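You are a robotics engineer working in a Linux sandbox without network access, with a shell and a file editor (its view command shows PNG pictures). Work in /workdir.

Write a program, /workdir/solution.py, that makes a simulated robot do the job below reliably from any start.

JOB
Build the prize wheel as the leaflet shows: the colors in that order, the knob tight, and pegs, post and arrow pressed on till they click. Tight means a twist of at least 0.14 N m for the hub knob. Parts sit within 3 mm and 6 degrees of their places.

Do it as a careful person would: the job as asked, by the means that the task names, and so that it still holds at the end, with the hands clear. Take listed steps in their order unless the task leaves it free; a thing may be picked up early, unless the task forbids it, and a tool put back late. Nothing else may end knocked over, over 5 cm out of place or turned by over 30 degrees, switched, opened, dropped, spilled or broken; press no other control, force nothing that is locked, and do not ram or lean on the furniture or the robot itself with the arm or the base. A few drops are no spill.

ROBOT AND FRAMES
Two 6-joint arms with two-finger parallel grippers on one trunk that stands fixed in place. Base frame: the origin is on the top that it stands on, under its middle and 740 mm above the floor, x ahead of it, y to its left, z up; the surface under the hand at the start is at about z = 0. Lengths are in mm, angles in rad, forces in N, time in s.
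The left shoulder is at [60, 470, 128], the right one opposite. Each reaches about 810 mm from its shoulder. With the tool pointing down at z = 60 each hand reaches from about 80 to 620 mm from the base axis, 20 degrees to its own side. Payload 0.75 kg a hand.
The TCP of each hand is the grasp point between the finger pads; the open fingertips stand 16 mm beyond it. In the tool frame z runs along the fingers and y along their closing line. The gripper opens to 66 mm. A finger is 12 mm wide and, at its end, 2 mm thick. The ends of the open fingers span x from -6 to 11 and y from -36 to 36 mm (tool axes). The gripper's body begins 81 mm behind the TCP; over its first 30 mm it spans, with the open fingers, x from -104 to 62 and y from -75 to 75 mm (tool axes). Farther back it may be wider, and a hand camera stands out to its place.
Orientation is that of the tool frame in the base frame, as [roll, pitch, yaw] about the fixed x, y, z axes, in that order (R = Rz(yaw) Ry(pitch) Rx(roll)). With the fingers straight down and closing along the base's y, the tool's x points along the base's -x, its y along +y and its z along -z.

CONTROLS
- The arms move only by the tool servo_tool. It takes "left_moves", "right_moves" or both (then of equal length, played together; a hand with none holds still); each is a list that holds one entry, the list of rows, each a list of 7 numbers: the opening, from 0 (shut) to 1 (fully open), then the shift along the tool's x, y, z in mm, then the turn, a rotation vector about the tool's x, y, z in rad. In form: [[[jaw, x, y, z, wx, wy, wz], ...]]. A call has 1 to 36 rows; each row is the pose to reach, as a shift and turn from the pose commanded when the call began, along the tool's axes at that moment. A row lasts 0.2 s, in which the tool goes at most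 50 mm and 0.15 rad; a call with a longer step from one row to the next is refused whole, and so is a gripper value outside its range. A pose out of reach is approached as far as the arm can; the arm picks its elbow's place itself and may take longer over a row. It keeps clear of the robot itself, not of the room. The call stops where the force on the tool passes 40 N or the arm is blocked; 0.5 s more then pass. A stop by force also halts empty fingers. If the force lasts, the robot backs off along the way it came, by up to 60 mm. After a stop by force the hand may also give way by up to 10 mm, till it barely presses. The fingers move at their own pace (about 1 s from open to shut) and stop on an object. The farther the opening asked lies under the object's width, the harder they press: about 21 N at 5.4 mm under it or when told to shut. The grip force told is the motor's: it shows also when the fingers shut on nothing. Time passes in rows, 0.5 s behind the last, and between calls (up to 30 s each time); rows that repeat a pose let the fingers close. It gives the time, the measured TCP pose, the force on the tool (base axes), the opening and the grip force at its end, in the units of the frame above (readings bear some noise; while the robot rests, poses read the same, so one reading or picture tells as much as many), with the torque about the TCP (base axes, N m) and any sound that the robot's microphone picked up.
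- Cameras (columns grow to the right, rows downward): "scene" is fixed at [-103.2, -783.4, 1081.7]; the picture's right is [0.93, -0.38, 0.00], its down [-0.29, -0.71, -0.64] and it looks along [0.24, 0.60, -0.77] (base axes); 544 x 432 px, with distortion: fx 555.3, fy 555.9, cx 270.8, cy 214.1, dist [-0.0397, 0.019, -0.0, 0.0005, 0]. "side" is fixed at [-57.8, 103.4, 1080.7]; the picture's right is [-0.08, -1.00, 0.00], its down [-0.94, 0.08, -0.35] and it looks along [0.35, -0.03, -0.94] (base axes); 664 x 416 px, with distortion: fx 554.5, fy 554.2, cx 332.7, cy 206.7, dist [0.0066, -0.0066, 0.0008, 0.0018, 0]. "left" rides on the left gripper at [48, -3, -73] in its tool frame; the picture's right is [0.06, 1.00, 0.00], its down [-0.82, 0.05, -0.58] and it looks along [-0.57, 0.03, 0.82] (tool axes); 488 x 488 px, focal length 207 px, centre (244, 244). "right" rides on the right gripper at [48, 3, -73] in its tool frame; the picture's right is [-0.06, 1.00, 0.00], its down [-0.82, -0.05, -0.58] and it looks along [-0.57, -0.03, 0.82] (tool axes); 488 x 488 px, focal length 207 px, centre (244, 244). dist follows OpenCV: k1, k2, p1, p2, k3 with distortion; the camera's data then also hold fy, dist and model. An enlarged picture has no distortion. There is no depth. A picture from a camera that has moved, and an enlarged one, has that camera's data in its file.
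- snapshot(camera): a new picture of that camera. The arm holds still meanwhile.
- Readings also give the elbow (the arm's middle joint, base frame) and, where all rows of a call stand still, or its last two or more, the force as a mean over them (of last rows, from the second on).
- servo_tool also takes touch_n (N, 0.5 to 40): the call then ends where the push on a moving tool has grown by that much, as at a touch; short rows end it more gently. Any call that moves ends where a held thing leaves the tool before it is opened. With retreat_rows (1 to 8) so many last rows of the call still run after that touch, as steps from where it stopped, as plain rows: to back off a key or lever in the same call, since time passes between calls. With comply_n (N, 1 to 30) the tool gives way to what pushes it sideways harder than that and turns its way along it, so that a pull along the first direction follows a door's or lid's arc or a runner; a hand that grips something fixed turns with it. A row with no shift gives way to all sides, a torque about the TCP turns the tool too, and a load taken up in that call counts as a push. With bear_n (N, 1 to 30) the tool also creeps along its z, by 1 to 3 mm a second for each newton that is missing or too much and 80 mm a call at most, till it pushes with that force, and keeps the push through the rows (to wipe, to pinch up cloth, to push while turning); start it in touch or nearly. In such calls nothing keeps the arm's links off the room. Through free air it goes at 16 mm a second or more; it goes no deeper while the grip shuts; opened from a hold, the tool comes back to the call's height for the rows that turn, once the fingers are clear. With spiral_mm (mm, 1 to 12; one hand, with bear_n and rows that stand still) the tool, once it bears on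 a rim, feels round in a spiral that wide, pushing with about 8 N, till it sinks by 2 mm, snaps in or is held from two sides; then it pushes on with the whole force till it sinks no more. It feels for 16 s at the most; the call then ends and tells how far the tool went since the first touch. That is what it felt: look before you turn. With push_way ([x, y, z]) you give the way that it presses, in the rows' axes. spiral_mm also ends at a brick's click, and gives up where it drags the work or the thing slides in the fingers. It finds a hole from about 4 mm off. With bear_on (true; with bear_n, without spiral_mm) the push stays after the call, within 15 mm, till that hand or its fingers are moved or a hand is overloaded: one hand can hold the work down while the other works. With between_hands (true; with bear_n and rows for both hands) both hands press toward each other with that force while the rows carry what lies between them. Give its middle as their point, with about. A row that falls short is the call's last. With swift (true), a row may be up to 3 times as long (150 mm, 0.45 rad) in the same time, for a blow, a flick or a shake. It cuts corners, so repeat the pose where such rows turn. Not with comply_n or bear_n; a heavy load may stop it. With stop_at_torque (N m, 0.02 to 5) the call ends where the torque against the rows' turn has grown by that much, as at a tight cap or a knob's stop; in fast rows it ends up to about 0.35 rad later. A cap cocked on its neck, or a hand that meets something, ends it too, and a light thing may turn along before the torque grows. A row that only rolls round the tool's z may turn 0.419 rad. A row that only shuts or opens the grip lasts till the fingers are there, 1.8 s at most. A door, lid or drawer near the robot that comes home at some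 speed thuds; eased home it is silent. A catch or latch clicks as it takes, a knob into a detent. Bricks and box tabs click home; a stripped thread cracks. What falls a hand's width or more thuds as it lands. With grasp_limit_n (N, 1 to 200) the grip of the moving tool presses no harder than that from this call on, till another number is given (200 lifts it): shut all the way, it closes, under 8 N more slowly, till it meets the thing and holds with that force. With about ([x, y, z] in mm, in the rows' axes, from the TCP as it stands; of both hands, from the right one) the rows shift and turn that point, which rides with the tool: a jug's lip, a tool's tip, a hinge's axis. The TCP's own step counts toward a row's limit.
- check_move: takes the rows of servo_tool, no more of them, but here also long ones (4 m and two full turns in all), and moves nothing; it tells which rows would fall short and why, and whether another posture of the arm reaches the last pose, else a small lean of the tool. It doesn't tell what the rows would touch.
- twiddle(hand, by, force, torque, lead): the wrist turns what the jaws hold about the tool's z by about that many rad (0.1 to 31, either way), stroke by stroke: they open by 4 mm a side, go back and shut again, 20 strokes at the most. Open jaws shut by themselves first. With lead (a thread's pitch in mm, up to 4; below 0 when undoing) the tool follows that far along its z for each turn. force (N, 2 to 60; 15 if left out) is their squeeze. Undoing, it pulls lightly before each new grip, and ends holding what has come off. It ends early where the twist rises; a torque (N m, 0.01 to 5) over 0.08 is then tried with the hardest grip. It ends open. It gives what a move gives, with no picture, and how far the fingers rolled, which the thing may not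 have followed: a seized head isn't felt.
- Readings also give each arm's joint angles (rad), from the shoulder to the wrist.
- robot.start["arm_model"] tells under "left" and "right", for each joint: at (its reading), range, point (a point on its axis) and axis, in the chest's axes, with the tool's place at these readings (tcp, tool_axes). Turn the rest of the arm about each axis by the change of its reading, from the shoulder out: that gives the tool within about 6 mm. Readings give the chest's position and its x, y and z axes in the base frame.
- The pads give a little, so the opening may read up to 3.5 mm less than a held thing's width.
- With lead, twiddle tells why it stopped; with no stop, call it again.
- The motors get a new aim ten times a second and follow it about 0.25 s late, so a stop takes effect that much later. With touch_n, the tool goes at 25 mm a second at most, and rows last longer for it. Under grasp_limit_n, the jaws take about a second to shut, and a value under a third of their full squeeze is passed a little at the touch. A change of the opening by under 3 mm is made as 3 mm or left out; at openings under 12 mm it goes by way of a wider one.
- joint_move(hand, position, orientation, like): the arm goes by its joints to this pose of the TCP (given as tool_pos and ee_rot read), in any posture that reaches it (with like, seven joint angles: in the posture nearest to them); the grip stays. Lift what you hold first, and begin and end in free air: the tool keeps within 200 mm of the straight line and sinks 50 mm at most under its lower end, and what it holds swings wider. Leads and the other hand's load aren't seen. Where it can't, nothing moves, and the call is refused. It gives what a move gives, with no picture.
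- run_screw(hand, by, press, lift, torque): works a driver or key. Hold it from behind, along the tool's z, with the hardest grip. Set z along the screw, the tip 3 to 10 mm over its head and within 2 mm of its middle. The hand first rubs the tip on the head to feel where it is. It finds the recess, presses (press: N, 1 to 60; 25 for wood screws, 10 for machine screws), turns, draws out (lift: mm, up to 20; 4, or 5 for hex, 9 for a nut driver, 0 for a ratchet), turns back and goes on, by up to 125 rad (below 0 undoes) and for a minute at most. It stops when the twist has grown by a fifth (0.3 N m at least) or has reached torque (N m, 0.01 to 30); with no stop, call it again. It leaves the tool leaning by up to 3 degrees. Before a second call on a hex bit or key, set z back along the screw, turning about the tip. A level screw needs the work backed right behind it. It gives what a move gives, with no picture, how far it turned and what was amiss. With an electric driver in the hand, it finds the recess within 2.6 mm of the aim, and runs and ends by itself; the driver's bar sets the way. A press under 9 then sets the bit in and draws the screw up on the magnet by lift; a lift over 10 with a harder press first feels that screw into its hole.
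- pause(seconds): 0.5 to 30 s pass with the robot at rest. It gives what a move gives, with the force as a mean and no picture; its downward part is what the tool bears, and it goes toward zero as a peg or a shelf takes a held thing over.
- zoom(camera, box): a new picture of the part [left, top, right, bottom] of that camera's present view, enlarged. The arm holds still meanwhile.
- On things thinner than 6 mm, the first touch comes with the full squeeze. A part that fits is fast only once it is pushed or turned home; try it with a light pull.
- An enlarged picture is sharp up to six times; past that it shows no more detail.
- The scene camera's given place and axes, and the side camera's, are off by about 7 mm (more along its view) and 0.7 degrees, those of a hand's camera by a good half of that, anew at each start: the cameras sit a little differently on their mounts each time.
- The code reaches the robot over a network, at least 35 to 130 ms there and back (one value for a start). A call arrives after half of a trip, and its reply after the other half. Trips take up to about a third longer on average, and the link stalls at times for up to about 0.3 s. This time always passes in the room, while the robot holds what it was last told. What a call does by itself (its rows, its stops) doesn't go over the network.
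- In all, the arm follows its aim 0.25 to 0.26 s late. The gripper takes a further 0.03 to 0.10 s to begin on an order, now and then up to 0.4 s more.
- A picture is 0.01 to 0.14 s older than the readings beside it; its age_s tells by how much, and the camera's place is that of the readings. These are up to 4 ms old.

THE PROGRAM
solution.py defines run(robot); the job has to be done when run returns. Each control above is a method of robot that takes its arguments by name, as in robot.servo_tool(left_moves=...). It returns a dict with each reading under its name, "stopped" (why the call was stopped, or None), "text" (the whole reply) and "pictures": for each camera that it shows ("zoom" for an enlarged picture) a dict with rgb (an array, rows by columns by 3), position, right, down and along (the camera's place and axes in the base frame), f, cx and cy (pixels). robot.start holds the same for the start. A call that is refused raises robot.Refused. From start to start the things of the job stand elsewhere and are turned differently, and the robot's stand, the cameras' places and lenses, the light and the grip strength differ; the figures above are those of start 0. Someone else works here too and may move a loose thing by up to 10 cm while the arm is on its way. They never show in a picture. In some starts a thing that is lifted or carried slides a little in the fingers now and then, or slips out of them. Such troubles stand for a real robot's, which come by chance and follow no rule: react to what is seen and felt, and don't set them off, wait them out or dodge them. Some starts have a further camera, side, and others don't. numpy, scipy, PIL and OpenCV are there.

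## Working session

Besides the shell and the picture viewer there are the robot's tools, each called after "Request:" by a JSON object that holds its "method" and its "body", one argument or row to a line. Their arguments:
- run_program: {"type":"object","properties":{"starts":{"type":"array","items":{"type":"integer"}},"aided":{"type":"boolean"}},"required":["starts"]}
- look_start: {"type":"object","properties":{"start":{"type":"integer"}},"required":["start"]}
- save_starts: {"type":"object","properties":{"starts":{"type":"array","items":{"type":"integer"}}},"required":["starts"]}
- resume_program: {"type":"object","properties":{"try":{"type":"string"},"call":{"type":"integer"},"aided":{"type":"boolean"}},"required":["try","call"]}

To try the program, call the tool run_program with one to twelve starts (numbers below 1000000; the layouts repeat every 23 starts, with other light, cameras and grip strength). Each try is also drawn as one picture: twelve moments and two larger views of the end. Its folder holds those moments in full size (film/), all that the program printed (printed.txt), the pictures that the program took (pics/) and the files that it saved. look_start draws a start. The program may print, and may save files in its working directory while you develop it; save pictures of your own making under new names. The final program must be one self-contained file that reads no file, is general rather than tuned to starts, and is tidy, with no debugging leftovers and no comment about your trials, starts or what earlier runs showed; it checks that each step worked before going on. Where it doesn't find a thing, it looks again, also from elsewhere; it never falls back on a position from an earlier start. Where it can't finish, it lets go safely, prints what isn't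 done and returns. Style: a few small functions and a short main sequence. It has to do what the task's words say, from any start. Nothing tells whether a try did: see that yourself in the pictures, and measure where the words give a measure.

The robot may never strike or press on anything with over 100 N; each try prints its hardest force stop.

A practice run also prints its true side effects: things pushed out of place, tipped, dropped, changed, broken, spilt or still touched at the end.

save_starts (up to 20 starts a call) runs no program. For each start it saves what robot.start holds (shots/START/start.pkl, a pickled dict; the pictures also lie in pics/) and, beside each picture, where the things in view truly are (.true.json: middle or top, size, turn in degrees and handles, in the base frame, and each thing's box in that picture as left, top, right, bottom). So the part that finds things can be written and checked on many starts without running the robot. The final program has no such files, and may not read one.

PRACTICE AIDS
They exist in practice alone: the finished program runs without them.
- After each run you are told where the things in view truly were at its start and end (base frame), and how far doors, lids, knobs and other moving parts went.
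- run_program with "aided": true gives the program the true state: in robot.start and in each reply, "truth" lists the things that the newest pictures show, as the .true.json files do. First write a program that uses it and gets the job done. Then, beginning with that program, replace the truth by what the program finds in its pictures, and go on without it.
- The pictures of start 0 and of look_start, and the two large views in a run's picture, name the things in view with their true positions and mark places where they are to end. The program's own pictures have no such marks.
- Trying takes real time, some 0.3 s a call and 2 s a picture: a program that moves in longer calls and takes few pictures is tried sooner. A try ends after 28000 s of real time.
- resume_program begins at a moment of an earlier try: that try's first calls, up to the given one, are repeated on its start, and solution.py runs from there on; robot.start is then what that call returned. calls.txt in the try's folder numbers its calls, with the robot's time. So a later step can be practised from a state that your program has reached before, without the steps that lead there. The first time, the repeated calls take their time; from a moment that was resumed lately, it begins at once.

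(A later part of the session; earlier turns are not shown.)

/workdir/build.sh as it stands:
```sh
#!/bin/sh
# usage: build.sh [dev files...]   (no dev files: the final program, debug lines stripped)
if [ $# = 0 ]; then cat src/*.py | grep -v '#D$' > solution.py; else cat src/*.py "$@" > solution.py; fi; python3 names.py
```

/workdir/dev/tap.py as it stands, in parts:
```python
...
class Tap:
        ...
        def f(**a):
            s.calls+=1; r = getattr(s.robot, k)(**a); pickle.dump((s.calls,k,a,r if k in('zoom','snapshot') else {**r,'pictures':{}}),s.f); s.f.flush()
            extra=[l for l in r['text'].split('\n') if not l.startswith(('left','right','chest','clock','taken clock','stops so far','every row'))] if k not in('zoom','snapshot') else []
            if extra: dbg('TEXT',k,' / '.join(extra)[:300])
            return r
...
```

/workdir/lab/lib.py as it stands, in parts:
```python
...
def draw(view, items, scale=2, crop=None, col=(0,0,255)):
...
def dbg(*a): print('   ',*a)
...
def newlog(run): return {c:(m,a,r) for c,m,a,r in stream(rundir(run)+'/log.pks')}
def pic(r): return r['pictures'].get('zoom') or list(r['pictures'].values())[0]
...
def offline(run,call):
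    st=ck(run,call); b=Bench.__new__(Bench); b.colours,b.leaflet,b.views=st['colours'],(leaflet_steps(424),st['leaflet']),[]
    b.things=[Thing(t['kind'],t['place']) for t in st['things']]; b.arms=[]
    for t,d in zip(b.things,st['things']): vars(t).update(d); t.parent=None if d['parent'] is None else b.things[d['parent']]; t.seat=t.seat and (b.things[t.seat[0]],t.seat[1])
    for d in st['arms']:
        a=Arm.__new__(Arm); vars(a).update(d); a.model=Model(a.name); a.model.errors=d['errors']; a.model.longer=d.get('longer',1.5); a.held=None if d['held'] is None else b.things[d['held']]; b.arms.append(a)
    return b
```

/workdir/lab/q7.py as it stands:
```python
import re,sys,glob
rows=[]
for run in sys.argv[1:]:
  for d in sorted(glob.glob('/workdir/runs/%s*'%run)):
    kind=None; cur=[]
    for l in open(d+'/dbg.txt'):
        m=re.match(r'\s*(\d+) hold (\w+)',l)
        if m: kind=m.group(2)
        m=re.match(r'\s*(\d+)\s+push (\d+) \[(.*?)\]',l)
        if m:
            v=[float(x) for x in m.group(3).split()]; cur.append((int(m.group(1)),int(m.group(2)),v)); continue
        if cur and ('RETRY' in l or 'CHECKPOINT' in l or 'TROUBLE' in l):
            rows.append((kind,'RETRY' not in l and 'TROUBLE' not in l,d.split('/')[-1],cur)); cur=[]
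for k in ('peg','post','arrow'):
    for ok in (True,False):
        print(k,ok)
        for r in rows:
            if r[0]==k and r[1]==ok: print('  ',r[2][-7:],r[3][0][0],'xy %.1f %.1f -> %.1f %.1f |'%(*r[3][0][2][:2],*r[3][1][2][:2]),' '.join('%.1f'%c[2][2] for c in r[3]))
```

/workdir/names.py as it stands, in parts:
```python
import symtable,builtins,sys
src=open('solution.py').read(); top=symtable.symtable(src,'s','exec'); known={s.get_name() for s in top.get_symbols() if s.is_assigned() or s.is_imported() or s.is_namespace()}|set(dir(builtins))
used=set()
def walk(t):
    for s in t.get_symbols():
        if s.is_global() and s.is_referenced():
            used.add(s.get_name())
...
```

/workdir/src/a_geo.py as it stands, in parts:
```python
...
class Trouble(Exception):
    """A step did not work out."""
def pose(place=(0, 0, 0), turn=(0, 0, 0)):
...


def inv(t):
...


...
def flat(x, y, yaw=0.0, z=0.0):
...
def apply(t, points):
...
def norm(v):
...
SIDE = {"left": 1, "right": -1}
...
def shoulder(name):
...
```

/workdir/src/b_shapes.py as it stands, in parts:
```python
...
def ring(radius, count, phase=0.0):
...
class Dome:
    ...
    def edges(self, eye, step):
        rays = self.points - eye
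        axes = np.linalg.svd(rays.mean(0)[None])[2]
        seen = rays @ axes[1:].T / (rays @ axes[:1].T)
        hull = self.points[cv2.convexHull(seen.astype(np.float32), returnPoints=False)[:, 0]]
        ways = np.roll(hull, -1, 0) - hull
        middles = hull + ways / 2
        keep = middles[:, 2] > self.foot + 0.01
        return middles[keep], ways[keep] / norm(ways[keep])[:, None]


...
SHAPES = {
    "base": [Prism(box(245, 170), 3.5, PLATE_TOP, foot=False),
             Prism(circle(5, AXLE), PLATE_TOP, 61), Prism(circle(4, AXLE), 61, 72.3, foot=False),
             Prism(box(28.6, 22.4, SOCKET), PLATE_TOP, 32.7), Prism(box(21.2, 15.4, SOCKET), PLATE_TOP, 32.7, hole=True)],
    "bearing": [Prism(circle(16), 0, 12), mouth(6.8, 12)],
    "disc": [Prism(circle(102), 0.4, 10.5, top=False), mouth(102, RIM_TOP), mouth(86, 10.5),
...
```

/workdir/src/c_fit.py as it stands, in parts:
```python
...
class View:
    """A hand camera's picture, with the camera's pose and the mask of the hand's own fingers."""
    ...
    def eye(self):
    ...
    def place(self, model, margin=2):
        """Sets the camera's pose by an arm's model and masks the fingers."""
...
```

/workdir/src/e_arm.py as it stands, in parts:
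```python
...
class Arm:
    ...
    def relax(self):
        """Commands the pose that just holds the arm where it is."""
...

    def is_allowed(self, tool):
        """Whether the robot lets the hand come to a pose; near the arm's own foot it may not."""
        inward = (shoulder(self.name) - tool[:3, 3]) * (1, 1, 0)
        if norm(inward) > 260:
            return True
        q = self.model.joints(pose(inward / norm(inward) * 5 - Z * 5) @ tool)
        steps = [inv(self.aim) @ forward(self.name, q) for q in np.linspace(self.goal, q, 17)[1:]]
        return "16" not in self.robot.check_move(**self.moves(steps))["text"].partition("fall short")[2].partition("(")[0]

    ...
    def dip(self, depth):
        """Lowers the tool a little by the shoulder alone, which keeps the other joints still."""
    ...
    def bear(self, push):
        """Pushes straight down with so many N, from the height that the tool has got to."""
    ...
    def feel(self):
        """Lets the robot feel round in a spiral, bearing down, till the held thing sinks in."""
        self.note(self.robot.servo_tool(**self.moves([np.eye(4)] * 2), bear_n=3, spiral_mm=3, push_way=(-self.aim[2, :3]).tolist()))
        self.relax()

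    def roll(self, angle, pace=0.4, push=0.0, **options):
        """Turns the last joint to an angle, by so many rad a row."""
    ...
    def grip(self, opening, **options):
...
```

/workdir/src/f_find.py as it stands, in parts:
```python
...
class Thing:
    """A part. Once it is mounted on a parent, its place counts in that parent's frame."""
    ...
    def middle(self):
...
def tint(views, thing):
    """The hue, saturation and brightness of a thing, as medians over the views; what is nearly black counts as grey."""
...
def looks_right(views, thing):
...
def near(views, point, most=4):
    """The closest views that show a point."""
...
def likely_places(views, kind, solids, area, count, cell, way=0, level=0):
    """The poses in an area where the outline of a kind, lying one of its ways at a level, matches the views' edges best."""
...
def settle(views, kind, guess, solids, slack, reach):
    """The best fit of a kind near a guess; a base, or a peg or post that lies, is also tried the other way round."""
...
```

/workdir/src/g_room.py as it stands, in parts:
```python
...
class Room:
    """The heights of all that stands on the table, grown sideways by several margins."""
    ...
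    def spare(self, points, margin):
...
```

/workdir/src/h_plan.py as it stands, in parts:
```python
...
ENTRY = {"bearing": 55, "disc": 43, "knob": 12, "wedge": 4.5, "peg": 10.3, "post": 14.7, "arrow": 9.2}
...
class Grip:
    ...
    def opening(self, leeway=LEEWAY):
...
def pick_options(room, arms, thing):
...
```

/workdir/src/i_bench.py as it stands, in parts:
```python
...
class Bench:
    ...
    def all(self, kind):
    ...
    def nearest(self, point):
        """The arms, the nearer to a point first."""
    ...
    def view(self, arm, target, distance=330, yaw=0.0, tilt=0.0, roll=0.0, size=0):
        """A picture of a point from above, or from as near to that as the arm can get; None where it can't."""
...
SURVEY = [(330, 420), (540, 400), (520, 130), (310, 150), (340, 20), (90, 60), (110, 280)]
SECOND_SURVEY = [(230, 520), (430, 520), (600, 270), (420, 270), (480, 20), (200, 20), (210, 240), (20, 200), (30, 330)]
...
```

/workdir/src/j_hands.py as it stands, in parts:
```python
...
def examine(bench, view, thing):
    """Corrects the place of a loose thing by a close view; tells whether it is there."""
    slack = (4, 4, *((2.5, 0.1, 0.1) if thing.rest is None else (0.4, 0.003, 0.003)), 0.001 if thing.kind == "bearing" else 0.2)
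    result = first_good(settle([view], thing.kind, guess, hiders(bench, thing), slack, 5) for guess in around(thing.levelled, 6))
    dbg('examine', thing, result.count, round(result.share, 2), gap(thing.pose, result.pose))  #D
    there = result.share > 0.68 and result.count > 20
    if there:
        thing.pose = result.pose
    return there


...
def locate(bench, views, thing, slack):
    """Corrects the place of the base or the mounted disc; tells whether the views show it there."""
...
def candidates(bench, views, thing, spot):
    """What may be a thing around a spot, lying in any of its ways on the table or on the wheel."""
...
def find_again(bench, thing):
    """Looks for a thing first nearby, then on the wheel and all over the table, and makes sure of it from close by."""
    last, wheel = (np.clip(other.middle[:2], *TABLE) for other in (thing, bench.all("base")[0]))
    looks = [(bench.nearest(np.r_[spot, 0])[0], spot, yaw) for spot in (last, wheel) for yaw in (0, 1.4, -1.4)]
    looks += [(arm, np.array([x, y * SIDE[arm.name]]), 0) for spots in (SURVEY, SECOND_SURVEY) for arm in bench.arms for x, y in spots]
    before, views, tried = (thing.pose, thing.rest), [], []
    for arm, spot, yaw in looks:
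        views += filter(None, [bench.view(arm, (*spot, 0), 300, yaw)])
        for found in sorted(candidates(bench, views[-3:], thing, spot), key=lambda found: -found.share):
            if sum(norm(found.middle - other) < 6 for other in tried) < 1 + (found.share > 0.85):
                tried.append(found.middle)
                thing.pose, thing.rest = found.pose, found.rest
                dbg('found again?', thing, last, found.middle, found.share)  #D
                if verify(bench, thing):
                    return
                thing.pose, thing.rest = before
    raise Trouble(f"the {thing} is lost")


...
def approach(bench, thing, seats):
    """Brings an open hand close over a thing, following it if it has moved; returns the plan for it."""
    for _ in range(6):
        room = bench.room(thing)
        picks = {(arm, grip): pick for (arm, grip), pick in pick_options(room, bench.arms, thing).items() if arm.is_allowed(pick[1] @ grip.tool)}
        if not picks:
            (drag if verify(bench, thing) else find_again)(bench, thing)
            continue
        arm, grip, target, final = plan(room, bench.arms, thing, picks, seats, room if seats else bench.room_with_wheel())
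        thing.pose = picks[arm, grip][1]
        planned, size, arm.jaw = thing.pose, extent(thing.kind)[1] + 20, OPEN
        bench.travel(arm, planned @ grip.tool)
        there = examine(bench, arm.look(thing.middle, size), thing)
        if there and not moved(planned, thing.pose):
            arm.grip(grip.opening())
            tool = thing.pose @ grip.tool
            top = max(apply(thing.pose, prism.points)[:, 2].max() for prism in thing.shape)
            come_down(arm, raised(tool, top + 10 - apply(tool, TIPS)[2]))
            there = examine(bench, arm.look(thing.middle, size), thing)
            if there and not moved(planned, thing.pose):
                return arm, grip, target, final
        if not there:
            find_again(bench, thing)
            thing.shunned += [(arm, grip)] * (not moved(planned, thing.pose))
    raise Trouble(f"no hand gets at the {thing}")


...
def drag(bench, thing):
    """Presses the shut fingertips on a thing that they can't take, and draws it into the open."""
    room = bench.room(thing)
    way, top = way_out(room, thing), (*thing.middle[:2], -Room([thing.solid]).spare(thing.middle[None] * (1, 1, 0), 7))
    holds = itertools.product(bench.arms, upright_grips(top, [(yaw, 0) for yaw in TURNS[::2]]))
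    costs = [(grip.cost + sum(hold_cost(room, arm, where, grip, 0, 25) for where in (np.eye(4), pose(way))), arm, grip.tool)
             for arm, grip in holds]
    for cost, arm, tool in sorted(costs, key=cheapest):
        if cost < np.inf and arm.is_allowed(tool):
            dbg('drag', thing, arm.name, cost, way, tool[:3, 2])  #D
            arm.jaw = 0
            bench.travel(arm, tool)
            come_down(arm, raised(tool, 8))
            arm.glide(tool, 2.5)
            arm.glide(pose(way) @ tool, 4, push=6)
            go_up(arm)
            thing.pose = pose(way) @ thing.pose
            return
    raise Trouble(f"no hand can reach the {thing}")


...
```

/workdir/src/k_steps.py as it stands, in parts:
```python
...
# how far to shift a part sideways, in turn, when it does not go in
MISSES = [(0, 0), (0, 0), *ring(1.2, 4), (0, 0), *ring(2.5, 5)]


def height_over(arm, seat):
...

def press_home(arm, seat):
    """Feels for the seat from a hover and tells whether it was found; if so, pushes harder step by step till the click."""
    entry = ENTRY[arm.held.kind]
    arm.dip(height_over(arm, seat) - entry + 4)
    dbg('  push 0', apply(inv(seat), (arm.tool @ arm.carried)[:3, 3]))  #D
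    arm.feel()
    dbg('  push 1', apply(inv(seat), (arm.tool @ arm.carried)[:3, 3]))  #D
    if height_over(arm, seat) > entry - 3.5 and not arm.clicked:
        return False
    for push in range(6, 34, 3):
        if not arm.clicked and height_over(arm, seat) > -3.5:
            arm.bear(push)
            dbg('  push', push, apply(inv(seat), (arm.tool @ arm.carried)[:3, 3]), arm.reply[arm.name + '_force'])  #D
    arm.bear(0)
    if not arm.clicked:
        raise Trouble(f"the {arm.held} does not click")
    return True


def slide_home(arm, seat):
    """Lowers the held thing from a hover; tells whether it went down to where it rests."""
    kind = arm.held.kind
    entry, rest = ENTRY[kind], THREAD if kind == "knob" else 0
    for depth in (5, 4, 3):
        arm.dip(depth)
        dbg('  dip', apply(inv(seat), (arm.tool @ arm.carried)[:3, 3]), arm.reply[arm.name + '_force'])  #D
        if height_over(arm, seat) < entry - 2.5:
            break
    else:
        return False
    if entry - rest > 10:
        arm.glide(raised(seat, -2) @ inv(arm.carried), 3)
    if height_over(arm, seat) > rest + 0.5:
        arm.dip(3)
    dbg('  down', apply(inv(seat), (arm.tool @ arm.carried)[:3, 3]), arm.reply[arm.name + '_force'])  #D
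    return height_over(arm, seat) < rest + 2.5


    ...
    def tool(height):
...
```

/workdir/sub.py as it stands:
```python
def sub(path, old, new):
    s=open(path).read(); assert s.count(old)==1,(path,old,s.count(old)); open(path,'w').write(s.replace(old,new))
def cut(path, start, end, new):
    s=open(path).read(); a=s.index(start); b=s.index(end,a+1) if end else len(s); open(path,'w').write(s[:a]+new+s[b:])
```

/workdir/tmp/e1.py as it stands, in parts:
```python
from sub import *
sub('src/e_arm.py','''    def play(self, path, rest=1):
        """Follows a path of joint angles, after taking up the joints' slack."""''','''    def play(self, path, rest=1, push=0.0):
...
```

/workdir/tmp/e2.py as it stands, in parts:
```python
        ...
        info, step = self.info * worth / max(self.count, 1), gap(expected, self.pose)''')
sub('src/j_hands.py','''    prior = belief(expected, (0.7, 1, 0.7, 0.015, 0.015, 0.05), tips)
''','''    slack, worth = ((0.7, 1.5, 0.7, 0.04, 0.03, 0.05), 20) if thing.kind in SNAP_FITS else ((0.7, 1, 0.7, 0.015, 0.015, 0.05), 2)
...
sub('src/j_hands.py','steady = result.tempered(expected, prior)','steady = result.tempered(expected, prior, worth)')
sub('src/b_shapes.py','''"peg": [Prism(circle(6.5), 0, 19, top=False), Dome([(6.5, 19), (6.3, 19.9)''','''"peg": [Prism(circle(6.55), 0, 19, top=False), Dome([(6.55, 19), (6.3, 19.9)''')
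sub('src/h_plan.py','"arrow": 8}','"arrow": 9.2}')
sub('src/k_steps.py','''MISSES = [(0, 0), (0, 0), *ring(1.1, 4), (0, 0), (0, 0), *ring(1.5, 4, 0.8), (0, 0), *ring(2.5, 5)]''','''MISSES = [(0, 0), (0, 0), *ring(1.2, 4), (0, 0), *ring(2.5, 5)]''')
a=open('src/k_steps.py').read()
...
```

```bash
cd /workdir && cat > tmp/e4.py <<'EOF'
from sub import *
a=open('src/k_steps.py').read()
i=a.index('def press_home'); j=a.index('def slide_home')
open('src/k_steps.py','w').write(a[:i]+'''def press_home(arm, seat):
    """Pushes the held thing down from a hover, harder step by step till it clicks; False if it does not find its way in."""
    kind = arm.held.kind
    arm.dip(height_over(arm, seat) - ENTRY[kind] + 4)
    for push in range(3, HARDEST[kind] + 1, 3):
        arm.bear(push)
        dbg('  push', push, apply(inv(seat), (arm.tool @ arm.carried)[:3, 3]), arm.reply[arm.name + '_force'])  #D
        if push == 9 and height_over(arm, seat) > ENTRY[kind] - 4.7 and not arm.clicked:
            arm.feel()
            dbg('  push 99', apply(inv(seat), (arm.tool @ arm.carried)[:3, 3]))  #D
            if height_over(arm, seat) > ENTRY[kind] - 4.7 and not arm.clicked:
                return False
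        if arm.clicked or height_over(arm, seat) < -3.5:
            break
    arm.bear(0)
    if not arm.clicked:
        raise Trouble(f"the {arm.held} does not click")
    return True


'''+a[j:])
sub('src/k_steps.py','''*ring(2.5, 5)]
''','''*ring(2.2, 5)]
# the hardest push on a part that clicks home; beyond it a peg would slide in the fingers
HARDEST = {"peg": 21, "post": 39, "arrow": 39}
''')
sub('src/e_arm.py','''push_way=(-self.aim[2, :3]).tolist()))
        self.relax()
''','''push_way=(-self.aim[2, :3]).tolist()))
        self.relax()
        self.lean[1] = 1
''')
sub('src/e_arm.py','''    def is_allowed(self, tool):
        """Whether the robot lets the hand come to a pose; near the arm's own foot it may not."""
        inward = (shoulder(self.name) - tool[:3, 3]) * (1, 1, 0)
        if norm(inward) > 260:
            return True
''','''    def is_allowed(self, tool, opening):
        """Whether the robot lets the hand come to a pose, opened so far; near the arm's own foot it may not."""
        inward = (shoulder(self.name) - tool[:3, 3]) * (1, 1, 0)
        if norm(inward) > 260:
            return True
        if abs(opening - self.jaw) > 6:
            self.grip(opening)
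''')
sub('src/j_hands.py','''        picks = {(arm, grip): pick for (arm, grip), pick in pick_options(room, bench.arms, thing).items() if arm.is_allowed(pick[1] @ grip.tool)}
''','''        picks = {(arm, grip): pick for (arm, grip), pick in pick_options(room, bench.arms, thing).items()
                 if arm.is_allowed(pick[1] @ grip.tool, grip.opening())}
''')
sub('src/j_hands.py','arm.is_allowed(tool):','arm.is_allowed(tool, 0):')
sub('src/j_hands.py','''-Room([thing.solid]).spare(thing.middle[None] * (1, 1, 0), 7))''','''-2 - Room([thing.solid]).spare(thing.middle[None] * (1, 1, 0), 7))''')
sub('src/j_hands.py','''    there = result.share > 0.68 and result.count > 20
    if there:
        thing.pose = result.pose
    return there
''','''    there = result.share > (0.8 if thing.kind == "peg" and thing.rest is None else 0.68) and result.count > 20
    if there:
        thing.pose = result.pose
    return there
''')
sub('src/j_hands.py','''    looks = [(bench.nearest(np.r_[spot, 0])[0], spot, yaw) for spot in (last, wheel) for yaw in (0, 1.4, -1.4)]
    looks += [(arm, np.array([x, y * SIDE[arm.name]]), 0) for spots in (SURVEY, SECOND_SURVEY) for arm in bench.arms for x, y in spots]
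    before, views, tried = (thing.pose, thing.rest), [], []
    for arm, spot, yaw in looks:
        views += filter(None, [bench.view(arm, (*spot, 0), 300, yaw)])
        for found in sorted(candidates(bench, views[-3:], thing, spot), key=lambda found: -found.share):
            if sum(norm(found.middle - other) < 6 for other in tried) < 1 + (found.share > 0.85):
                tried.append(found.middle)
''','''    looks = [(bench.nearest(np.r_[spot, 0])[0], spot, yaw, 340) for spot in (last, wheel) for yaw in (0, 1.4, -1.4)]
    looks += [(arm, np.array([x, y * SIDE[arm.name]]), 0, 0) for spots in (SURVEY, SECOND_SURVEY) for arm in bench.arms for x, y in spots]
    before, views, tried = (thing.pose, thing.rest), [], []
    for arm, spot, yaw, size in looks:
        views += filter(None, [bench.view(arm, (*spot, 0), 300, yaw, size=size * (thing.kind not in ("base", "disc")))])
        for found in sorted(candidates(bench, views[-3:], thing, spot), key=lambda found: -found.share):
            mark = np.r_[found.middle, 10 * found.pose[2, 2]]
            if sum(norm(mark - other) < 6 for other in tried) < 1 + (found.share > 0.85):
                tried.append(mark)
''')
EOF
PYTHONPATH=. python3 tmp/e4.py; cd lab; cat > q12.py <<'EOF'
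from lib import *
import time
run='041_start34'; log=newlog(run); b=offline(run,1250)
for a in b.arms: th=a.held or None; peg=a.held if a.held else locals().get('peg'); a.held=None
V=[]
for c in range(1251,1271):
    m,a,r=log[c]
    if m=='zoom':
        v=View(pic(r),a['camera'],66); v.place([x for x in b.arms if x.name==a['camera']][0].model); V.append(v)
print(len(V),[v.focal for v in V])
d=b.all('disc')[0]; locate(b,V,d,3)
for k in (1,2,3):
    t=time.process_time()
    print(k,[(f.middle.round(),round(f.pose[2,2]),round(f.share,2)) for f in sorted(candidates(b,V[:k],peg,np.array([304.,120])),key=lambda f:-f.share)],time.process_time()-t)
EOF
python3 q12.py
```

```text
6 [352.0, 350.7, 349.5, 352.0, 353.2, 353.2]
    locate disc 2142 0.9 [ 0.113 -0.702  0.414 -0.002 -0.003 -0.036]
1 [] 1.3109009719999998
2 [] 1.668429830000001
3 [] 1.4835965699999996
```

```bash
cd /workdir/lab; cat >> q12.py <<'EOF'
solids=b.solids(peg)
area=np.array([[200,-130],[520,190.]])
for k in (1,3):
  for g in likely_places(V[:k],'peg',solids,area,17,1.5,1,51.6):
    th=Thing('peg',g); 
    if norm(th.middle[:2]-(314,95))<9:
        close=near(V[:k],th.middle); r=settle(close,'peg',g,solids,(3,3,3,.1,.1,.15),3)
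        print(k,th.middle,tint(close,th),looks_right(close,th),r.count,r.share,r.pose[:3,3])
g=flat(313,94,0,51.6)
r=settle(V[:3],'peg',g,solids,(3,3,3,.1,.1,.15),3); print(r.count,r.share,r.pose[:3,3],tint(V[:3],Thing('peg',r.pose)))
cv2.imwrite('../tmp/a.png',np.hstack([cv2.resize(draw(v,[(SHAPES['peg'],r.pose)],4,60),(400,400)) for v in V[:3]]))
EOF
python3 q12.py | tail -n +6
```

```text
87 0.9775280898876404 [314.861  93.801  51.323] (np.float32(36.756744), np.float32(0.85384595), np.float32(0.50980395))
```

View /workdir/tmp/a.png

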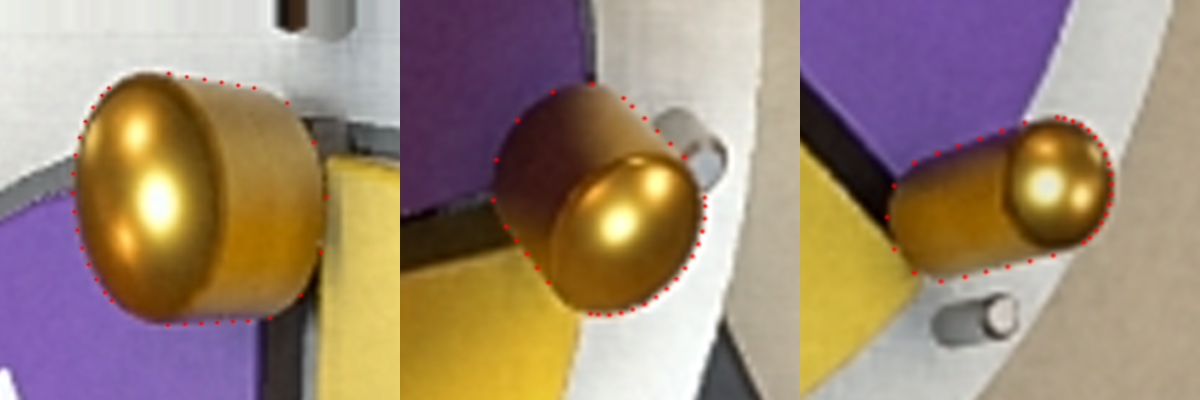

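```bash
cd /workdir; cat > tmp/e5.py <<'EOF'
from sub import *
sub('src/b_shapes.py','''        keep = middles[:, 2] > self.foot + 0.01
''','''        keep = (middles[:, 2] > self.foot + 0.01) | ((middles * (eye - middles))[:, :2].sum(1) < 0) & (eye[2] > self.foot)
''')
EOF
PYTHONPATH=. python3 tmp/e5.py; cd lab; python3 q12.py
```

```text
6 [352.0, 350.7, 349.5, 352.0, 353.2, 353.2]
    locate disc 2142 0.9 [ 0.113 -0.702  0.414 -0.002 -0.003 -0.036]
1 [(array([314.,  93.,  60.]), 1, np.float64(1.0))] 1.5222020499999998
2 [(array([315.,  94.,  62.]), 1, np.float64(0.92))] 2.288525377999999
3 [(array([315.,  94.,  62.]), 1, np.float64(0.98))] 3.355899880999999
1 [315.5  93.5  62.6] (np.float32(39.19354), np.float32(0.8378377), np.float32(0.5803922)) True 38 1.0 [313.862  93.138  48.606]
3 [314.   93.5  62.6] (np.float32(35.999992), np.float32(0.852713), np.float32(0.5058824)) True 109 0.9819819819819819 [314.869  93.81   51.349]
109 0.9819819819819819 [314.805  93.781  51.326] (np.float32(36.756744), np.float32(0.85384595), np.float32(0.50980395))
```

```bash
cd /workdir; nproc; free -g | head -2; for r in runs/041_* runs/038_*; do echo $r $(stat -c %y $r/ck_*.pkl | sort | sed -n '1p;$p' | cut -c12-19 | tr '\n' ' ') $(du -sm $r | cut -f1)MB; done; df -h /workdir | tail -1
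```

```text
2
               total        used        free      shared  buff/cache   available
Mem:               3           0           3           0           0           3
runs/041_start25 07:20:57 07:49:00 220MB
runs/041_start27 07:20:39 07:49:51 237MB
runs/041_start29 07:20:34 07:46:15 207MB
runs/041_start34 07:20:39 08:15:06 468MB
runs/038_start24 05:23:33 05:53:19 268MB
runs/038_start26 05:23:46 05:38:38 173MB
runs/038_start28 05:23:13 06:04:56 360MB
runs/038_start33 05:23:34 06:16:38 444MB
/dev/vda        252G  7.2G   74G   9% /
```

```bash
cd /workdir; ./build.sh dev/tap.py && python3 names.py -u; (nohup sh -c 'for i in $(seq 1 150); do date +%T; free -m | sed -n 2p; ps -eo rss,pcpu,comm --sort=-rss | sed -n 2,3p; sleep 30; done' > tmp/mon.txt 2>&1 &) ; echo ok
```

```text
unused ['run', 'sys', 'traceback', 'restore', 'truth']
ok
```

Request:
{"method": "run_program", "body": {
  "starts": [49,57,30,46,31,32,51,56],
  "aided": true
}}

```text
start 49: the program ran to its end; ended at 1902 s after 971 calls; force stops 0; side effects: none; picture: runs/042_start49/film.png
truly, at the start (base frame, mm): wheel base middle [362.0, -25.0, 37.0], turned -90.0 degrees; thrust bearing middle [328.0, 406.0, 6.0], turned 52.0 degrees; prize wheel disc middle [394.0, 250.0, 15.0], turned -87.0 degrees; red wedge middle [321.0, -483.0, 7.0], turned -174.0 degrees; blue wedge middle [433.0, -243.0, 7.0], turned -7.0 degrees; yellow wedge middle [324.0, -225.0, 7.0], turned -171.0 degrees; purple wedge middle [58.0, -177.0, 7.0], turned -63.0 degrees; orange wedge middle [382.0, -363.0, 7.0], turned 169.0 degrees; green wedge middle [144.0, -358.0, 7.0], turned 169.0 degrees; wheel peg middle [223.0, -1.0, 7.0], turned -166.0 degrees; wheel peg middle [294.0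, -315.0, 7.0], turned 127.0 degrees; wheel peg middle [152.0, 18.0, 7.0], turned -58.0 degrees; wheel peg middle [96.0, -38.0, 7.0], turned 102.0 degrees; wheel peg middle [170.0, -226.0, 7.0], turned -96.0 degrees; wheel peg middle [123.0, -90.0, 7.0], turned -60.0 degrees; hub knob middle [225.0, 60.0, 11.0], turned -148.0 degrees
truly, at the end (base frame, mm): wheel base middle [362.0, -25.0, 37.0], turned -90.0 degrees; thrust bearing middle [362.0, 13.0, 24.0], turned -127.0 degrees; prize wheel disc middle [361.0, 13.0, 45.0], turned 34.0 degrees; red wedge middle [302.0, 9.0, 44.0], turned -87.0 degrees; blue wedge middle [335.0, -40.0, 44.0], turned -26.0 degrees; yellow wedge middle [394.0, -36.0, 44.0], turned 34.0 degrees; purple wedge middle [420.0, 17.0, 44.0], turned 94.0 degrees; orange wedge middle [387.0, 65.0, 44.0], turned 154.0 degrees; green wedge middle [328.0, 62.0, 44.0], turned -146.0 degrees; wheel peg middle [355.0, 106.0, 53.0], turned 65.0 degrees; wheel peg middle [368.0, -81.0, 53.0], turned -57.0 degrees; wheel peg middle [446.0, -29.0, 53.0], turned -87.0 degrees; wheel peg middle [277.0, 54.0, 53.0], turned 167.0 degrees; wheel peg middle [440.0, 65.0, 53.0], turned 82.0 degrees; wheel peg middle [283.0, -40.0, 53.0], turned -151.0 degrees; hub knob middle [362.0, 13.0, 72.0], turned -179.0 degrees

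start 57: the program ran to its end; ended at 2379 s after 1197 calls; force stops 0; side effects: none; picture: runs/042_start57/film.png
truly, at the start (base frame, mm): wheel base middle [379.0, 57.0, 37.0], turned 57.0 degrees; thrust bearing middle [9.0, 177.0, 6.0], turned -4.0 degrees; prize wheel disc middle [401.0, 380.0, 15.0], turned 1.0 degrees; red wedge middle [76.0, -106.0, 7.0], turned -179.0 degrees; blue wedge middle [509.0, -238.0, 7.0], turned -167.0 degrees; yellow wedge middle [155.0, 14.0, 7.0], turned -106.0 degrees; purple wedge middle [223.0, -205.0, 7.0], turned 102.0 degrees; orange wedge middle [382.0, -177.0, 7.0], turned -19.0 degrees; green wedge middle [536.0, -359.0, 7.0], turned 165.0 degrees; wheel peg middle [108.0, 135.0, 7.0], turned -115.0 degrees; wheel peg middle [169.0, 140.0, 7.0], turned 92.0 degrees; wheel peg middle [108.0, 90.0, 7.0], turned -107.0 degrees; wheel peg middle [249.0, 270.0, 7.0], turned 59.0 degrees; wheel peg middle [267.0, -289.0, 7.0], turned -93.0 degrees; wheel peg middle [154.0, -349.0, 7.0], turned -44.0 degrees; hub knob middle [85.0, 212.0, 11.0], turned -176.0 degrees
truly, at the end (base frame, mm): wheel base middle [379.0, 57.0, 37.0], turned 57.0 degrees; thrust bearing middle [358.0, 26.0, 24.0], turned 87.0 degrees; prize wheel disc middle [358.0, 26.0, 45.0], turned -63.0 degrees; red wedge middle [408.0, -7.0, 44.0], turned 57.0 degrees; blue wedge middle [410.0, 52.0, 44.0], turned 117.0 degrees; yellow wedge middle [361.0, 85.0, 44.0], turned 177.0 degrees; purple wedge middle [308.0, 58.0, 44.0], turned -123.0 degrees; orange wedge middle [305.0, -1.0, 44.0], turned -63.0 degrees; green wedge middle [355.0, -34.0, 44.0], turned -3.0 degrees; wheel peg middle [409.0, 105.0, 53.0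], turned 43.0 degrees; wheel peg middle [315.0, 110.0, 53.0], turned 107.0 degrees; wheel peg middle [264.0, 31.0, 53.0], turned -170.0 degrees; wheel peg middle [306.0, -53.0, 53.0], turned 106.0 degrees; wheel peg middle [451.0, 21.0, 53.0], turned -168.0 degrees; wheel peg middle [400.0, -58.0, 53.0], turned -48.0 degrees; hub knob middle [358.0, 26.0, 72.0], turned -138.0 degrees
trouble with the purple wedge: the purple wedge is not on its seat
trouble with the peg: the peg does not click
trouble with the peg: the peg does not click
trouble with the peg: the right arm stopped in row 3 (right hand): the held thing left the tool; the commanded pose is now the measured one

start 30: the program ran to its end; ended at 2401 s after 1170 calls; force stops 0; side effects: none; picture: runs/042_start30/film.png
truly, at the start (base frame, mm): wheel base middle [340.0, -53.0, 37.0], turned -90.0 degrees; thrust bearing middle [96.0, 205.0, 6.0], turned -39.0 degrees; prize wheel disc middle [365.0, 256.0, 15.0], turned -92.0 degrees; red wedge middle [320.0, -404.0, 7.0], turned 29.0 degrees; blue wedge middle [478.0, -255.0, 7.0], turned -13.0 degrees; yellow wedge middle [273.0, -501.0, 7.0], turned 172.0 degrees; purple wedge middle [341.0, -262.0, 7.0], turned 23.0 degrees; orange wedge middle [487.0, -150.0, 7.0], turned -117.0 degrees; green wedge middle [200.0, -246.0, 7.0], turned 152.0 degrees; wheel peg middle [401.0, 107.0, 7.0], turned -105.0 degrees; wheel peg middle [147.0, 117.0, 7.0], turned 19.0 degrees; wheel peg middle [201.0, -114.0, 7.0], turned -41.0 degrees; wheel peg middle [460.0, -35.0, 7.0], turned -168.0 degrees; wheel peg middle [507.0, -70.0, 7.0], turned -39.0 degrees; wheel peg middle [116.0, -352.0, 7.0], turned 101.0 degrees; hub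 knob middle [475.0, 49.0, 11.0], turned -86.0 degrees
truly, at the end (base frame, mm): wheel base middle [340.0, -53.0, 37.0], turned -90.0 degrees; thrust bearing middle [340.0, -15.0, 24.0], turned -119.0 degrees; prize wheel disc middle [340.0, -15.0, 45.0], turned -151.0 degrees; red wedge middle [281.0, -14.0, 44.0], turned -91.0 degrees; blue wedge middle [310.0, -66.0, 44.0], turned -31.0 degrees; yellow wedge middle [369.0, -67.0, 44.0], turned 29.0 degrees; purple wedge middle [400.0, -17.0, 44.0], turned 89.0 degrees; orange wedge middle [371.0, 36.0, 44.0], turned 149.0 degrees; green wedge middle [311.0, 37.0, 44.0], turned -151.0 degrees; wheel peg middle [258.0, -61.0, 53.0], turned -166.0 degrees; wheel peg middle [341.0, 79.0, 53.0], turned 41.0 degrees; wheel peg middle [421.0, -63.0, 53.0], turned -177.0 degrees; wheel peg middle [422.0, 31.0, 53.0], turned 73.0 degrees; wheel peg middle [339.0, -109.0, 53.0], turned -156.0 degrees; wheel peg middle [259.0, 33.0, 53.0], turned -169.0 degrees; hub knob middle [340.0, -15.0, 72.0], turned -92.0 degrees
trouble with the peg: the peg does not click
trouble with the peg: the peg does not click
trouble with the peg: the peg does not click

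start 46: the program ran to its end; ended at 3415 s after 1646 calls; force stops 0; side effects: none; picture: runs/042_start46/film.png
truly, at the start (base frame, mm): wheel base middle [324.0, 51.0, 37.0], turned -95.0 degrees; thrust bearing middle [53.0, 115.0, 6.0], turned -16.0 degrees; prize wheel disc middle [381.0, 354.0, 15.0], turned -94.0 degrees; red wedge middle [137.0, -272.0, 7.0], turned 130.0 degrees; blue wedge middle [369.0, -173.0, 7.0], turned 117.0 degrees; yellow wedge middle [282.0, -290.0, 7.0], turned 101.0 degrees; purple wedge middle [434.0, -289.0, 7.0], turned -62.0 degrees; orange wedge middle [476.0, -113.0, 7.0], turned -95.0 degrees; green wedge middle [130.0, -76.0, 7.0], turned 77.0 degrees; wheel peg middle [195.0, 186.0, 7.0], turned 112.0 degrees; wheel peg middle [123.0, 103.0, 7.0], turned 83.0 degrees; wheel peg middle [486.0, -13.0, 7.0], turned 56.0 degrees; wheel peg middle [366.0, 213.0, 7.0], turned 80.0 degrees; wheel peg middle [520.0, 87.0, 7.0], turned -51.0 degrees; wheel peg middle [491.0, 35.0, 7.0], turned 142.0 degrees; hub knob middle [117.0, 287.0, 11.0], turned -166.0 degrees
truly, at the end (base frame, mm): wheel base middle [324.0, 51.0, 37.0], turned -95.0 degrees; thrust bearing middle [327.0, 89.0, 24.0], turned -4.0 degrees; prize wheel disc middle [327.0, 88.0, 45.0], turned -159.0 degrees; red wedge middle [269.0, 98.0, 44.0], turned -100.0 degrees; blue wedge middle [289.0, 42.0, 44.0], turned -39.0 degrees; yellow wedge middle [348.0, 32.0, 44.0], turned 21.0 degrees; purple wedge middle [386.0, 79.0, 44.0], turned 81.0 degrees; orange wedge middle [365.0, 134.0, 44.0], turned 141.0 degrees; green wedge middle [307.0, 143.0, 44.0], turned -159.0 degrees; wheel peg middle [312.0, -4.0, 53.0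], turned -164.0 degrees; wheel peg middle [239.0, 55.0, 53.0], turned -162.0 degrees; wheel peg middle [400.0, 29.0, 53.0], turned -167.0 degrees; wheel peg middle [255.0, 148.0, 53.0], turned 169.0 degrees; wheel peg middle [415.0, 121.0, 53.0], turned 66.0 degrees; wheel peg middle [343.0, 181.0, 53.0], turned 30.0 degrees; hub knob middle [327.0, 88.0, 72.0], turned -136.0 degrees
trouble with the peg: the right arm stopped in row 7 (right hand): the held thing left the tool; the commanded pose is now the measured one
trouble with the peg: the peg does not click
trouble with the peg: the peg does not click
trouble with the post: the left hand does not get to its place
trouble with the post: no hand gets at the post
trouble with the post: no hand gets at the post
trouble with the post: no hand gets at the post
trouble with the post: no hand gets at the post
trouble with the post: no hand gets at the post
trouble with the post: no hand gets at the post
trouble with the post: no hand gets at the post
not done: 1 x post
not done: 1 x arrow

start 31: the program ran to its end; ended at 1729 s after 1060 calls; force stops 0; side effects: none; picture: runs/042_start31/film.png
truly, at the start (base frame, mm): wheel base middle [387.0, -14.0, 37.0], turned 88.0 degrees; thrust bearing middle [95.0, 52.0, 6.0], turned 6.0 degrees; prize wheel disc middle [368.0, 235.0, 15.0], turned -89.0 degrees; red wedge middle [236.0, -316.0, 7.0], turned -102.0 degrees; blue wedge middle [378.0, -220.0, 7.0], turned -178.0 degrees; yellow wedge middle [124.0, -62.0, 7.0], turned 160.0 degrees; purple wedge middle [444.0, -409.0, 7.0], turned 131.0 degrees; orange wedge middle [100.0, -243.0, 7.0], turned 157.0 degrees; green wedge middle [321.0, -376.0, 7.0], turned -89.0 degrees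; wheel peg middle [233.0, 125.0, 7.0], turned 44.0 degrees; wheel peg middle [289.0, -212.0, 7.0], turned 108.0 degrees; wheel peg middle [402.0, -297.0, 7.0], turned 157.0 degrees; wheel peg middle [246.0, -187.0, 7.0], turned -90.0 degrees; wheel peg middle [219.0, -62.0, 7.0], turned 97.0 degrees; wheel peg middle [471.0, -280.0, 7.0], turned 13.0 degrees; hub knob middle [181.0, 60.0, 11.0], turned 101.0 degrees
truly, at the end (base frame, mm): wheel base middle [386.0, -14.0, 37.0], turned 88.0 degrees; thrust bearing middle [384.0, -52.0, 24.0], turned 126.0 degrees; prize wheel disc middle [385.0, -52.0, 45.0], turned 25.0 degrees; red wedge middle [444.0, -58.0, 44.0], turned 85.0 degrees; blue wedge middle [419.0, -4.0, 44.0], turned 145.0 degrees; yellow wedge middle [360.0, 2.0, 44.0], turned -155.0 degrees; purple wedge middle [325.0, -47.0, 44.0], turned -96.0 degrees; orange wedge middle [350.0, -101.0, 44.0], turned -35.0 degrees; green wedge middle [409.0, -106.0, 44.0], turned 25.0 degrees; wheel peg middle [470.0, -12.0, 53.0], turned 88.0 degrees; wheel peg middle [308.0, 2.0, 53.0], turned 175.0 degrees; wheel peg middle [299.0, -91.0, 53.0], turned 156.0 degrees; wheel peg middle [462.0, -106.0, 53.0], turned -51.0 degrees; wheel peg middle [376.0, -146.0, 53.0], turned -89.0 degrees; wheel peg middle [393.0, 42.0, 53.0], turned 38.0 degrees; hub knob middle [385.0, -52.0, 72.0], turned 74.0 degrees
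trouble with the red wedge: the red wedge is not on its seat

start 32: the program ran to its end; ended at 1545 s after 850 calls; force stops 0; side effects: none; picture: runs/042_start32/film.png
truly, at the start (base frame, mm): wheel base middle [341.0, 24.0, 37.0], turned -67.0 degrees; thrust bearing middle [141.0, 247.0, 6.0], turned 38.0 degrees; prize wheel disc middle [325.0, 314.0, 15.0], turned -95.0 degrees; red wedge middle [74.0, -327.0, 7.0], turned 45.0 degrees; blue wedge middle [5.0, -173.0, 7.0], turned -22.0 degrees; yellow wedge middle [218.0, -199.0, 7.0], turned -86.0 degrees; purple wedge middle [172.0, -31.0, 7.0], turned -92.0 degrees; orange wedge middle [236.0, -400.0, 7.0], turned -154.0 degrees; green wedge middle [378.0, -253.0, 7.0], turned 14.0 degrees; wheel peg middle [288.0, -213.0, 7.0], turned 65.0 degrees; wheel peg middle [352.0, -176.0, 7.0], turned -80.0 degrees; wheel peg middle [12.0, 226.0, 7.0], turned -164.0 degrees; wheel peg middle [99.0, 19.0, 7.0], turned -52.0 degrees; wheel peg middle [282.0, -326.0, 7.0], turned 168.0 degrees; wheel peg middle [172.0, 126.0, 7.0], turned 0.0 degrees; hub knob middle [129.0, 78.0, 11.0], turned -118.0 degrees
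truly, at the end (base frame, mm): wheel base middle [341.0, 25.0, 37.0], turned -67.0 degrees; thrust bearing middle [326.0, 59.0, 24.0], turned 60.0 degrees; prize wheel disc middle [326.0, 59.0, 45.0], turned -66.0 degrees; red wedge middle [271.0, 35.0, 44.0], turned -67.0 degrees; blue wedge middle [320.0, -1.0, 44.0], turned -6.0 degrees; yellow wedge middle [375.0, 24.0, 44.0], turned 54.0 degrees; purple wedge middle [381.0, 83.0, 44.0], turned 113.0 degrees; orange wedge middle [333.0, 119.0, 44.0], turned 174.0 degrees; green wedge middle [278.0, 94.0, 44.0], turned -126.0 degrees; wheel peg middle [288.0, -213.0, 7.0], turned 65.0 degrees; wheel peg middle [352.0, -176.0, 7.0], turned -80.0 degrees; wheel peg middle [12.0, 226.0, 7.0], turned -164.0 degrees; wheel peg middle [156.0, 7.0, 6.0], turned 12.0 degrees; wheel peg middle [233.0, 69.0, 53.0], turned 150.0 degrees; wheel peg middle [172.0, 126.0, 7.0], turned 0.0 degrees; hub knob middle [326.0, 59.0, 72.0], turned -82.0 degrees
trouble with the disc: the left arm stopped in row 12 (left hand): the held thing left the tool; the commanded pose is now the measured one
trouble with the peg: the left arm stopped in row 12 (left hand): the held thing left the tool; the commanded pose is now the measured one
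and then: no free way for the left arm
and then: no free way for the left arm
and then: no free way for the left arm
giving up: the left arm stopped in row 12 (left hand): the held thing left the tool; the commanded pose is now the measured one
not done: 5 x peg
not done: 1 x post
not done: 1 x arrow

start 51: the program ran to its end; ended at 2410 s after 1263 calls; force stops 0; side effects: none; picture: runs/042_start51/film.png
truly, at the start (base frame, mm): wheel base middle [318.0, -68.0, 37.0], turned -88.0 degrees; thrust bearing middle [173.0, -69.0, 6.0], turned 4.0 degrees; prize wheel disc middle [384.0, 229.0, 15.0], turned -102.0 degrees; red wedge middle [252.0, -436.0, 7.0], turned 72.0 degrees; blue wedge middle [86.0, -266.0, 7.0], turned -101.0 degrees; yellow wedge middle [167.0, -203.0, 7.0], turned -93.0 degrees; purple wedge middle [352.0, -380.0, 7.0], turned -71.0 degrees; orange wedge middle [260.0, -264.0, 7.0], turned -120.0 degrees; green wedge middle [349.0, -256.0, 7.0], turned -89.0 degrees; wheel peg middle [174.0, -116.0, 7.0], turned 76.0 degrees; wheel peg middle [159.0, -24.0, 7.0], turned -104.0 degrees; wheel peg middle [201.0, 166.0, 7.0], turned 72.0 degrees; wheel peg middle [488.0, -125.0, 7.0], turned -147.0 degrees; wheel peg middle [154.0, 49.0, 7.0], turned 179.0 degrees; wheel peg middle [486.0, -332.0, 7.0], turned 93.0 degrees; hub knob middle [83.0, 338.0, 11.0], turned 153.0 degrees
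truly, at the end (base frame, mm): wheel base middle [318.0, -68.0, 37.0], turned -88.0 degrees; thrust bearing middle [316.0, -30.0, 24.0], turned -23.0 degrees; prize wheel disc middle [316.0, -31.0, 45.0], turned -95.0 degrees; red wedge middle [257.0, -25.0, 44.0], turned -95.0 degrees; blue wedge middle [282.0, -79.0, 44.0], turned -35.0 degrees; yellow wedge middle [341.0, -84.0, 44.0], turned 25.0 degrees; purple wedge middle [375.0, -36.0, 44.0], turned 85.0 degrees; orange wedge middle [350.0, 18.0, 44.0], turned 145.0 degrees; green wedge middle [291.0, 23.0, 44.0], turned -155.0 degrees; wheel peg middle [239.0, 23.0, 53.0], turned 177.0 degrees; wheel peg middle [393.0, -84.0, 53.0], turned -34.0 degrees; wheel peg middle [324.0, 63.0, 53.0], turned 48.0 degrees; wheel peg middle [308.0, -124.0, 53.0], turned -60.0 degrees; wheel peg middle [401.0, 9.0, 53.0], turned 70.0 degrees; wheel peg middle [231.0, -70.0, 53.0], turned -145.0 degrees; hub knob middle [316.0, -30.0, 72.0], turned -155.0 degrees
trouble with the peg: the peg does not click
trouble with the peg: the peg does not click
trouble with the peg: the peg does not click

start 56: the program ran to its end; ended at 1990 s after 1174 calls; force stops 0; side effects: none; picture: runs/042_start56/film.png
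truly, at the start (base frame, mm): wheel base middle [340.0, -53.0, 37.0], turned -90.0 degrees; thrust bearing middle [251.0, 411.0, 6.0], turned 55.0 degrees; prize wheel disc middle [448.0, 329.0, 15.0], turned 13.0 degrees; red wedge middle [336.0, -230.0, 7.0], turned 16.0 degrees; blue wedge middle [476.0, -53.0, 7.0], turned -84.0 degrees; yellow wedge middle [37.0, -340.0, 7.0], turned 167.0 degrees; purple wedge middle [461.0, -275.0, 7.0], turned 14.0 degrees; orange wedge middle [589.0, -322.0, 7.0], turned -140.0 degrees; green wedge middle [59.0, -131.0, 7.0], turned 91.0 degrees; wheel peg middle [137.0, -87.0, 7.0], turned -112.0 degrees; wheel peg middle [118.0, 119.0, 7.0], turned -20.0 degrees; wheel peg middle [171.0, -34.0, 7.0], turned 80.0 degrees; wheel peg middle [293.0, 193.0, 7.0], turned -41.0 degrees; wheel peg middle [222.0, -27.0, 7.0], turned 132.0 degrees; wheel peg middle [180.0, 89.0, 7.0], turned -19.0 degrees; hub knob middle [267.0, 125.0, 11.0], turned 29.0 degrees
truly, at the end (base frame, mm): wheel base middle [340.0, -53.0, 37.0], turned -90.0 degrees; prize wheel disc middle [340.0, -16.0, 45.0], turned 30.0 degrees; red wedge middle [280.0, -15.0, 44.0], turned -90.0 degrees; blue wedge middle [310.0, -67.0, 44.0], turned -30.0 degrees; yellow wedge middle [369.0, -67.0, 44.0], turned 29.0 degrees; purple wedge middle [399.0, -16.0, 44.0], turned 90.0 degrees; orange wedge middle [369.0, 35.0, 44.0], turned 150.0 degrees; green wedge middle [310.0, 36.0, 44.0], turned -150.0 degrees; wheel peg middle [421.0, -63.0, 53.0], turned -80.0 degrees; wheel peg middle [258.0, -62.0, 53.0], turned -164.0 degrees; wheel peg middle [340.0, 78.0, 53.0], turned 58.0 degrees; wheel peg middle [421.0, 31.0, 53.0], turned 40.0 degrees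; wheel peg middle [340.0, -110.0, 53.0], turned -61.0 degrees; wheel peg middle [258.0, 32.0, 53.0], turned 135.0 degrees; hub knob middle [340.0, -16.0, 72.0], turned 30.0 degrees; pointer post middle [340.0, -148.0, 49.0], turned -90.0 degrees
trouble with the bearing: the bearing is not on its seat
trouble with the green wedge: no free way for the right arm
```

```bash
cd /workdir; sed -n '1,8p;60,72p' tmp/mon.txt; pkill -f mon.txt; for r in runs/042_*; do echo $r $(stat -c %y $r/ck_*.pkl | sort | sed -n '1p;$p' | cut -c12-19 | tr '\n' ' '); done; python3 lab/q7.py 042 | sed 's/ -> [-0-9. ]*|/ |/' | awk '/peg True/{s=1} /peg False/{s=0} {if(!s || NF>11) print}'
```

```text
08:24:55
Mem:            3984         383        3168          13         672        3601
17856  0.7 python3.13
13980  0.6 process_api
08:25:25
Mem:            3984         367        3195          13         661        3616
17856  0.7 python3.13
13980  0.6 process_api
248088 24.0 python3.13
08:32:27
Mem:            3984        1800        1885          13         539        2184
248116 23.0 python3.13
248096 23.6 python3.13
08:32:58
Mem:            3984        1809        1888          13         526        2175
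248120 23.3 python3.13
248116 22.8 python3.13
08:33:28
Mem:            3984        1815        1893          13         516        2169
248128 22.9 python3.13
248116 22.4 python3.13
runs/042_start30 08:44:29 09:17:59
runs/042_start31 08:43:11 09:06:41
runs/042_start32 08:44:21 09:01:41
runs/042_start46 08:44:53 09:28:18
runs/042_start49 08:44:30 09:09:12
runs/042_start51 08:39:57 09:18:01
runs/042_start56 08:40:43 09:09:50
runs/042_start57 08:41:42 09:16:23
   start30 1014 xy 0.2 0.4 | 7.9 5.8 2.7 1.6 0.4 -0.3 -7.2
   start31 748 xy 1.0 0.9 | 8.7 8.2 5.5 2.4 1.9 -2.0
   start32 766 xy 0.0 0.0 | 8.6 8.2 7.7 2.6 2.1 1.9 1.2 -3.8
   start49 700 xy 0.8 0.5 | 4.5 1.8 0.5 -0.7 -2.4 -7.2
   start56 1051 xy 0.2 -0.3 | 7.9 7.5 7.5 1.9 0.7 -2.6
   start57 854 xy 0.2 -0.2 | 8.2 7.1 5.8 -0.2 -0.8 -1.0 -2.5 -4.7
peg False
   start30 649 xy 0.5 0.4 | 8.3 8.1 7.0 -2.3 -4.9
   start30 817 xy -0.1 0.0 | 8.4 8.1 7.7 1.9 -1.5 -7.8
   start30 875 xy 0.8 0.5 | 8.1 7.2 2.9 1.6 -0.5 -2.7 -3.5
   start46 872 xy -0.3 0.7 | 5.2 4.7 3.7 0.6 -0.3 -0.6 -1.4
   start46 981 xy 0.3 -0.0 | 8.1 7.7 7.5 7.0
   start46 1013 xy -0.3 1.2 | 6.1 4.4 2.9 2.5 2.1 1.8 1.6
   start46 1104 xy -1.1 -1.0 | 8.5 8.4 8.4 8.0
   start51 706 xy 0.6 1.4 | 5.0 3.4 3.5 2.8 1.4 -0.2 -4.6
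   start51 901 xy -0.4 -0.3 | 6.4 6.2 6.0 -0.9 -1.9 -2.0 -3.9
   start51 982 xy -0.4 0.9 | 5.3 5.1 5.0 4.7 3.4 2.9 -5.2
   start57 565 xy 0.1 -1.2 | 7.3 7.2 7.0 1.1 -6.9
   start57 892 xy 0.5 0.4 | 8.6 8.5 8.3 6.7
   start57 913 xy -1.3 -0.7 | 1.5 1.0 0.6 -2.4 -3.7
   start57 1008 xy 0.9 -0.0 | 8.4 8.2 8.1 2.8
post True
   start30 1115 xy 1.6 -1.4 | 14.6 14.5 14.5 1.5 0.9 0.7 -0.6
   start31 1004 xy -1.1 -1.9 | 14.6 14.4 14.5 2.1 1.5 0.5
   start49 891 xy 1.0 0.8 | 13.7 10.8 8.5 3.6 1.3 1.2 0.5
   start51 1153 xy 1.2 -1.1 | 15.0 15.0 15.0 1.8 1.6 0.3
   start56 1084 xy -0.2 -0.5 | 14.4 14.5 14.4 3.9 3.5 1.8 0.5
   start57 1137 xy -0.3 -0.3 | 10.8 7.6 2.8 1.1 0.9 -0.0
post False
arrow True
   start30 1148 xy 1.0 -0.5 | 10.5 10.5 10.4 3.8 3.1 2.1
   start31 1039 xy 0.5 -0.2 | 3.0 2.5 2.4 2.2 1.4
   start49 948 xy 0.2 -0.6 | 9.4 9.4 9.2 3.4 1.8
   start51 1241 xy -1.0 0.4 | 9.8 9.7 9.7 3.5 3.1 2.0
   start56 1151 xy -0.3 -0.0 | 9.0 8.7 8.5 3.3 2.5 1.3
   start57 1176 xy -0.6 0.7 | 9.7 9.7 9.7 1.5
arrow False
```

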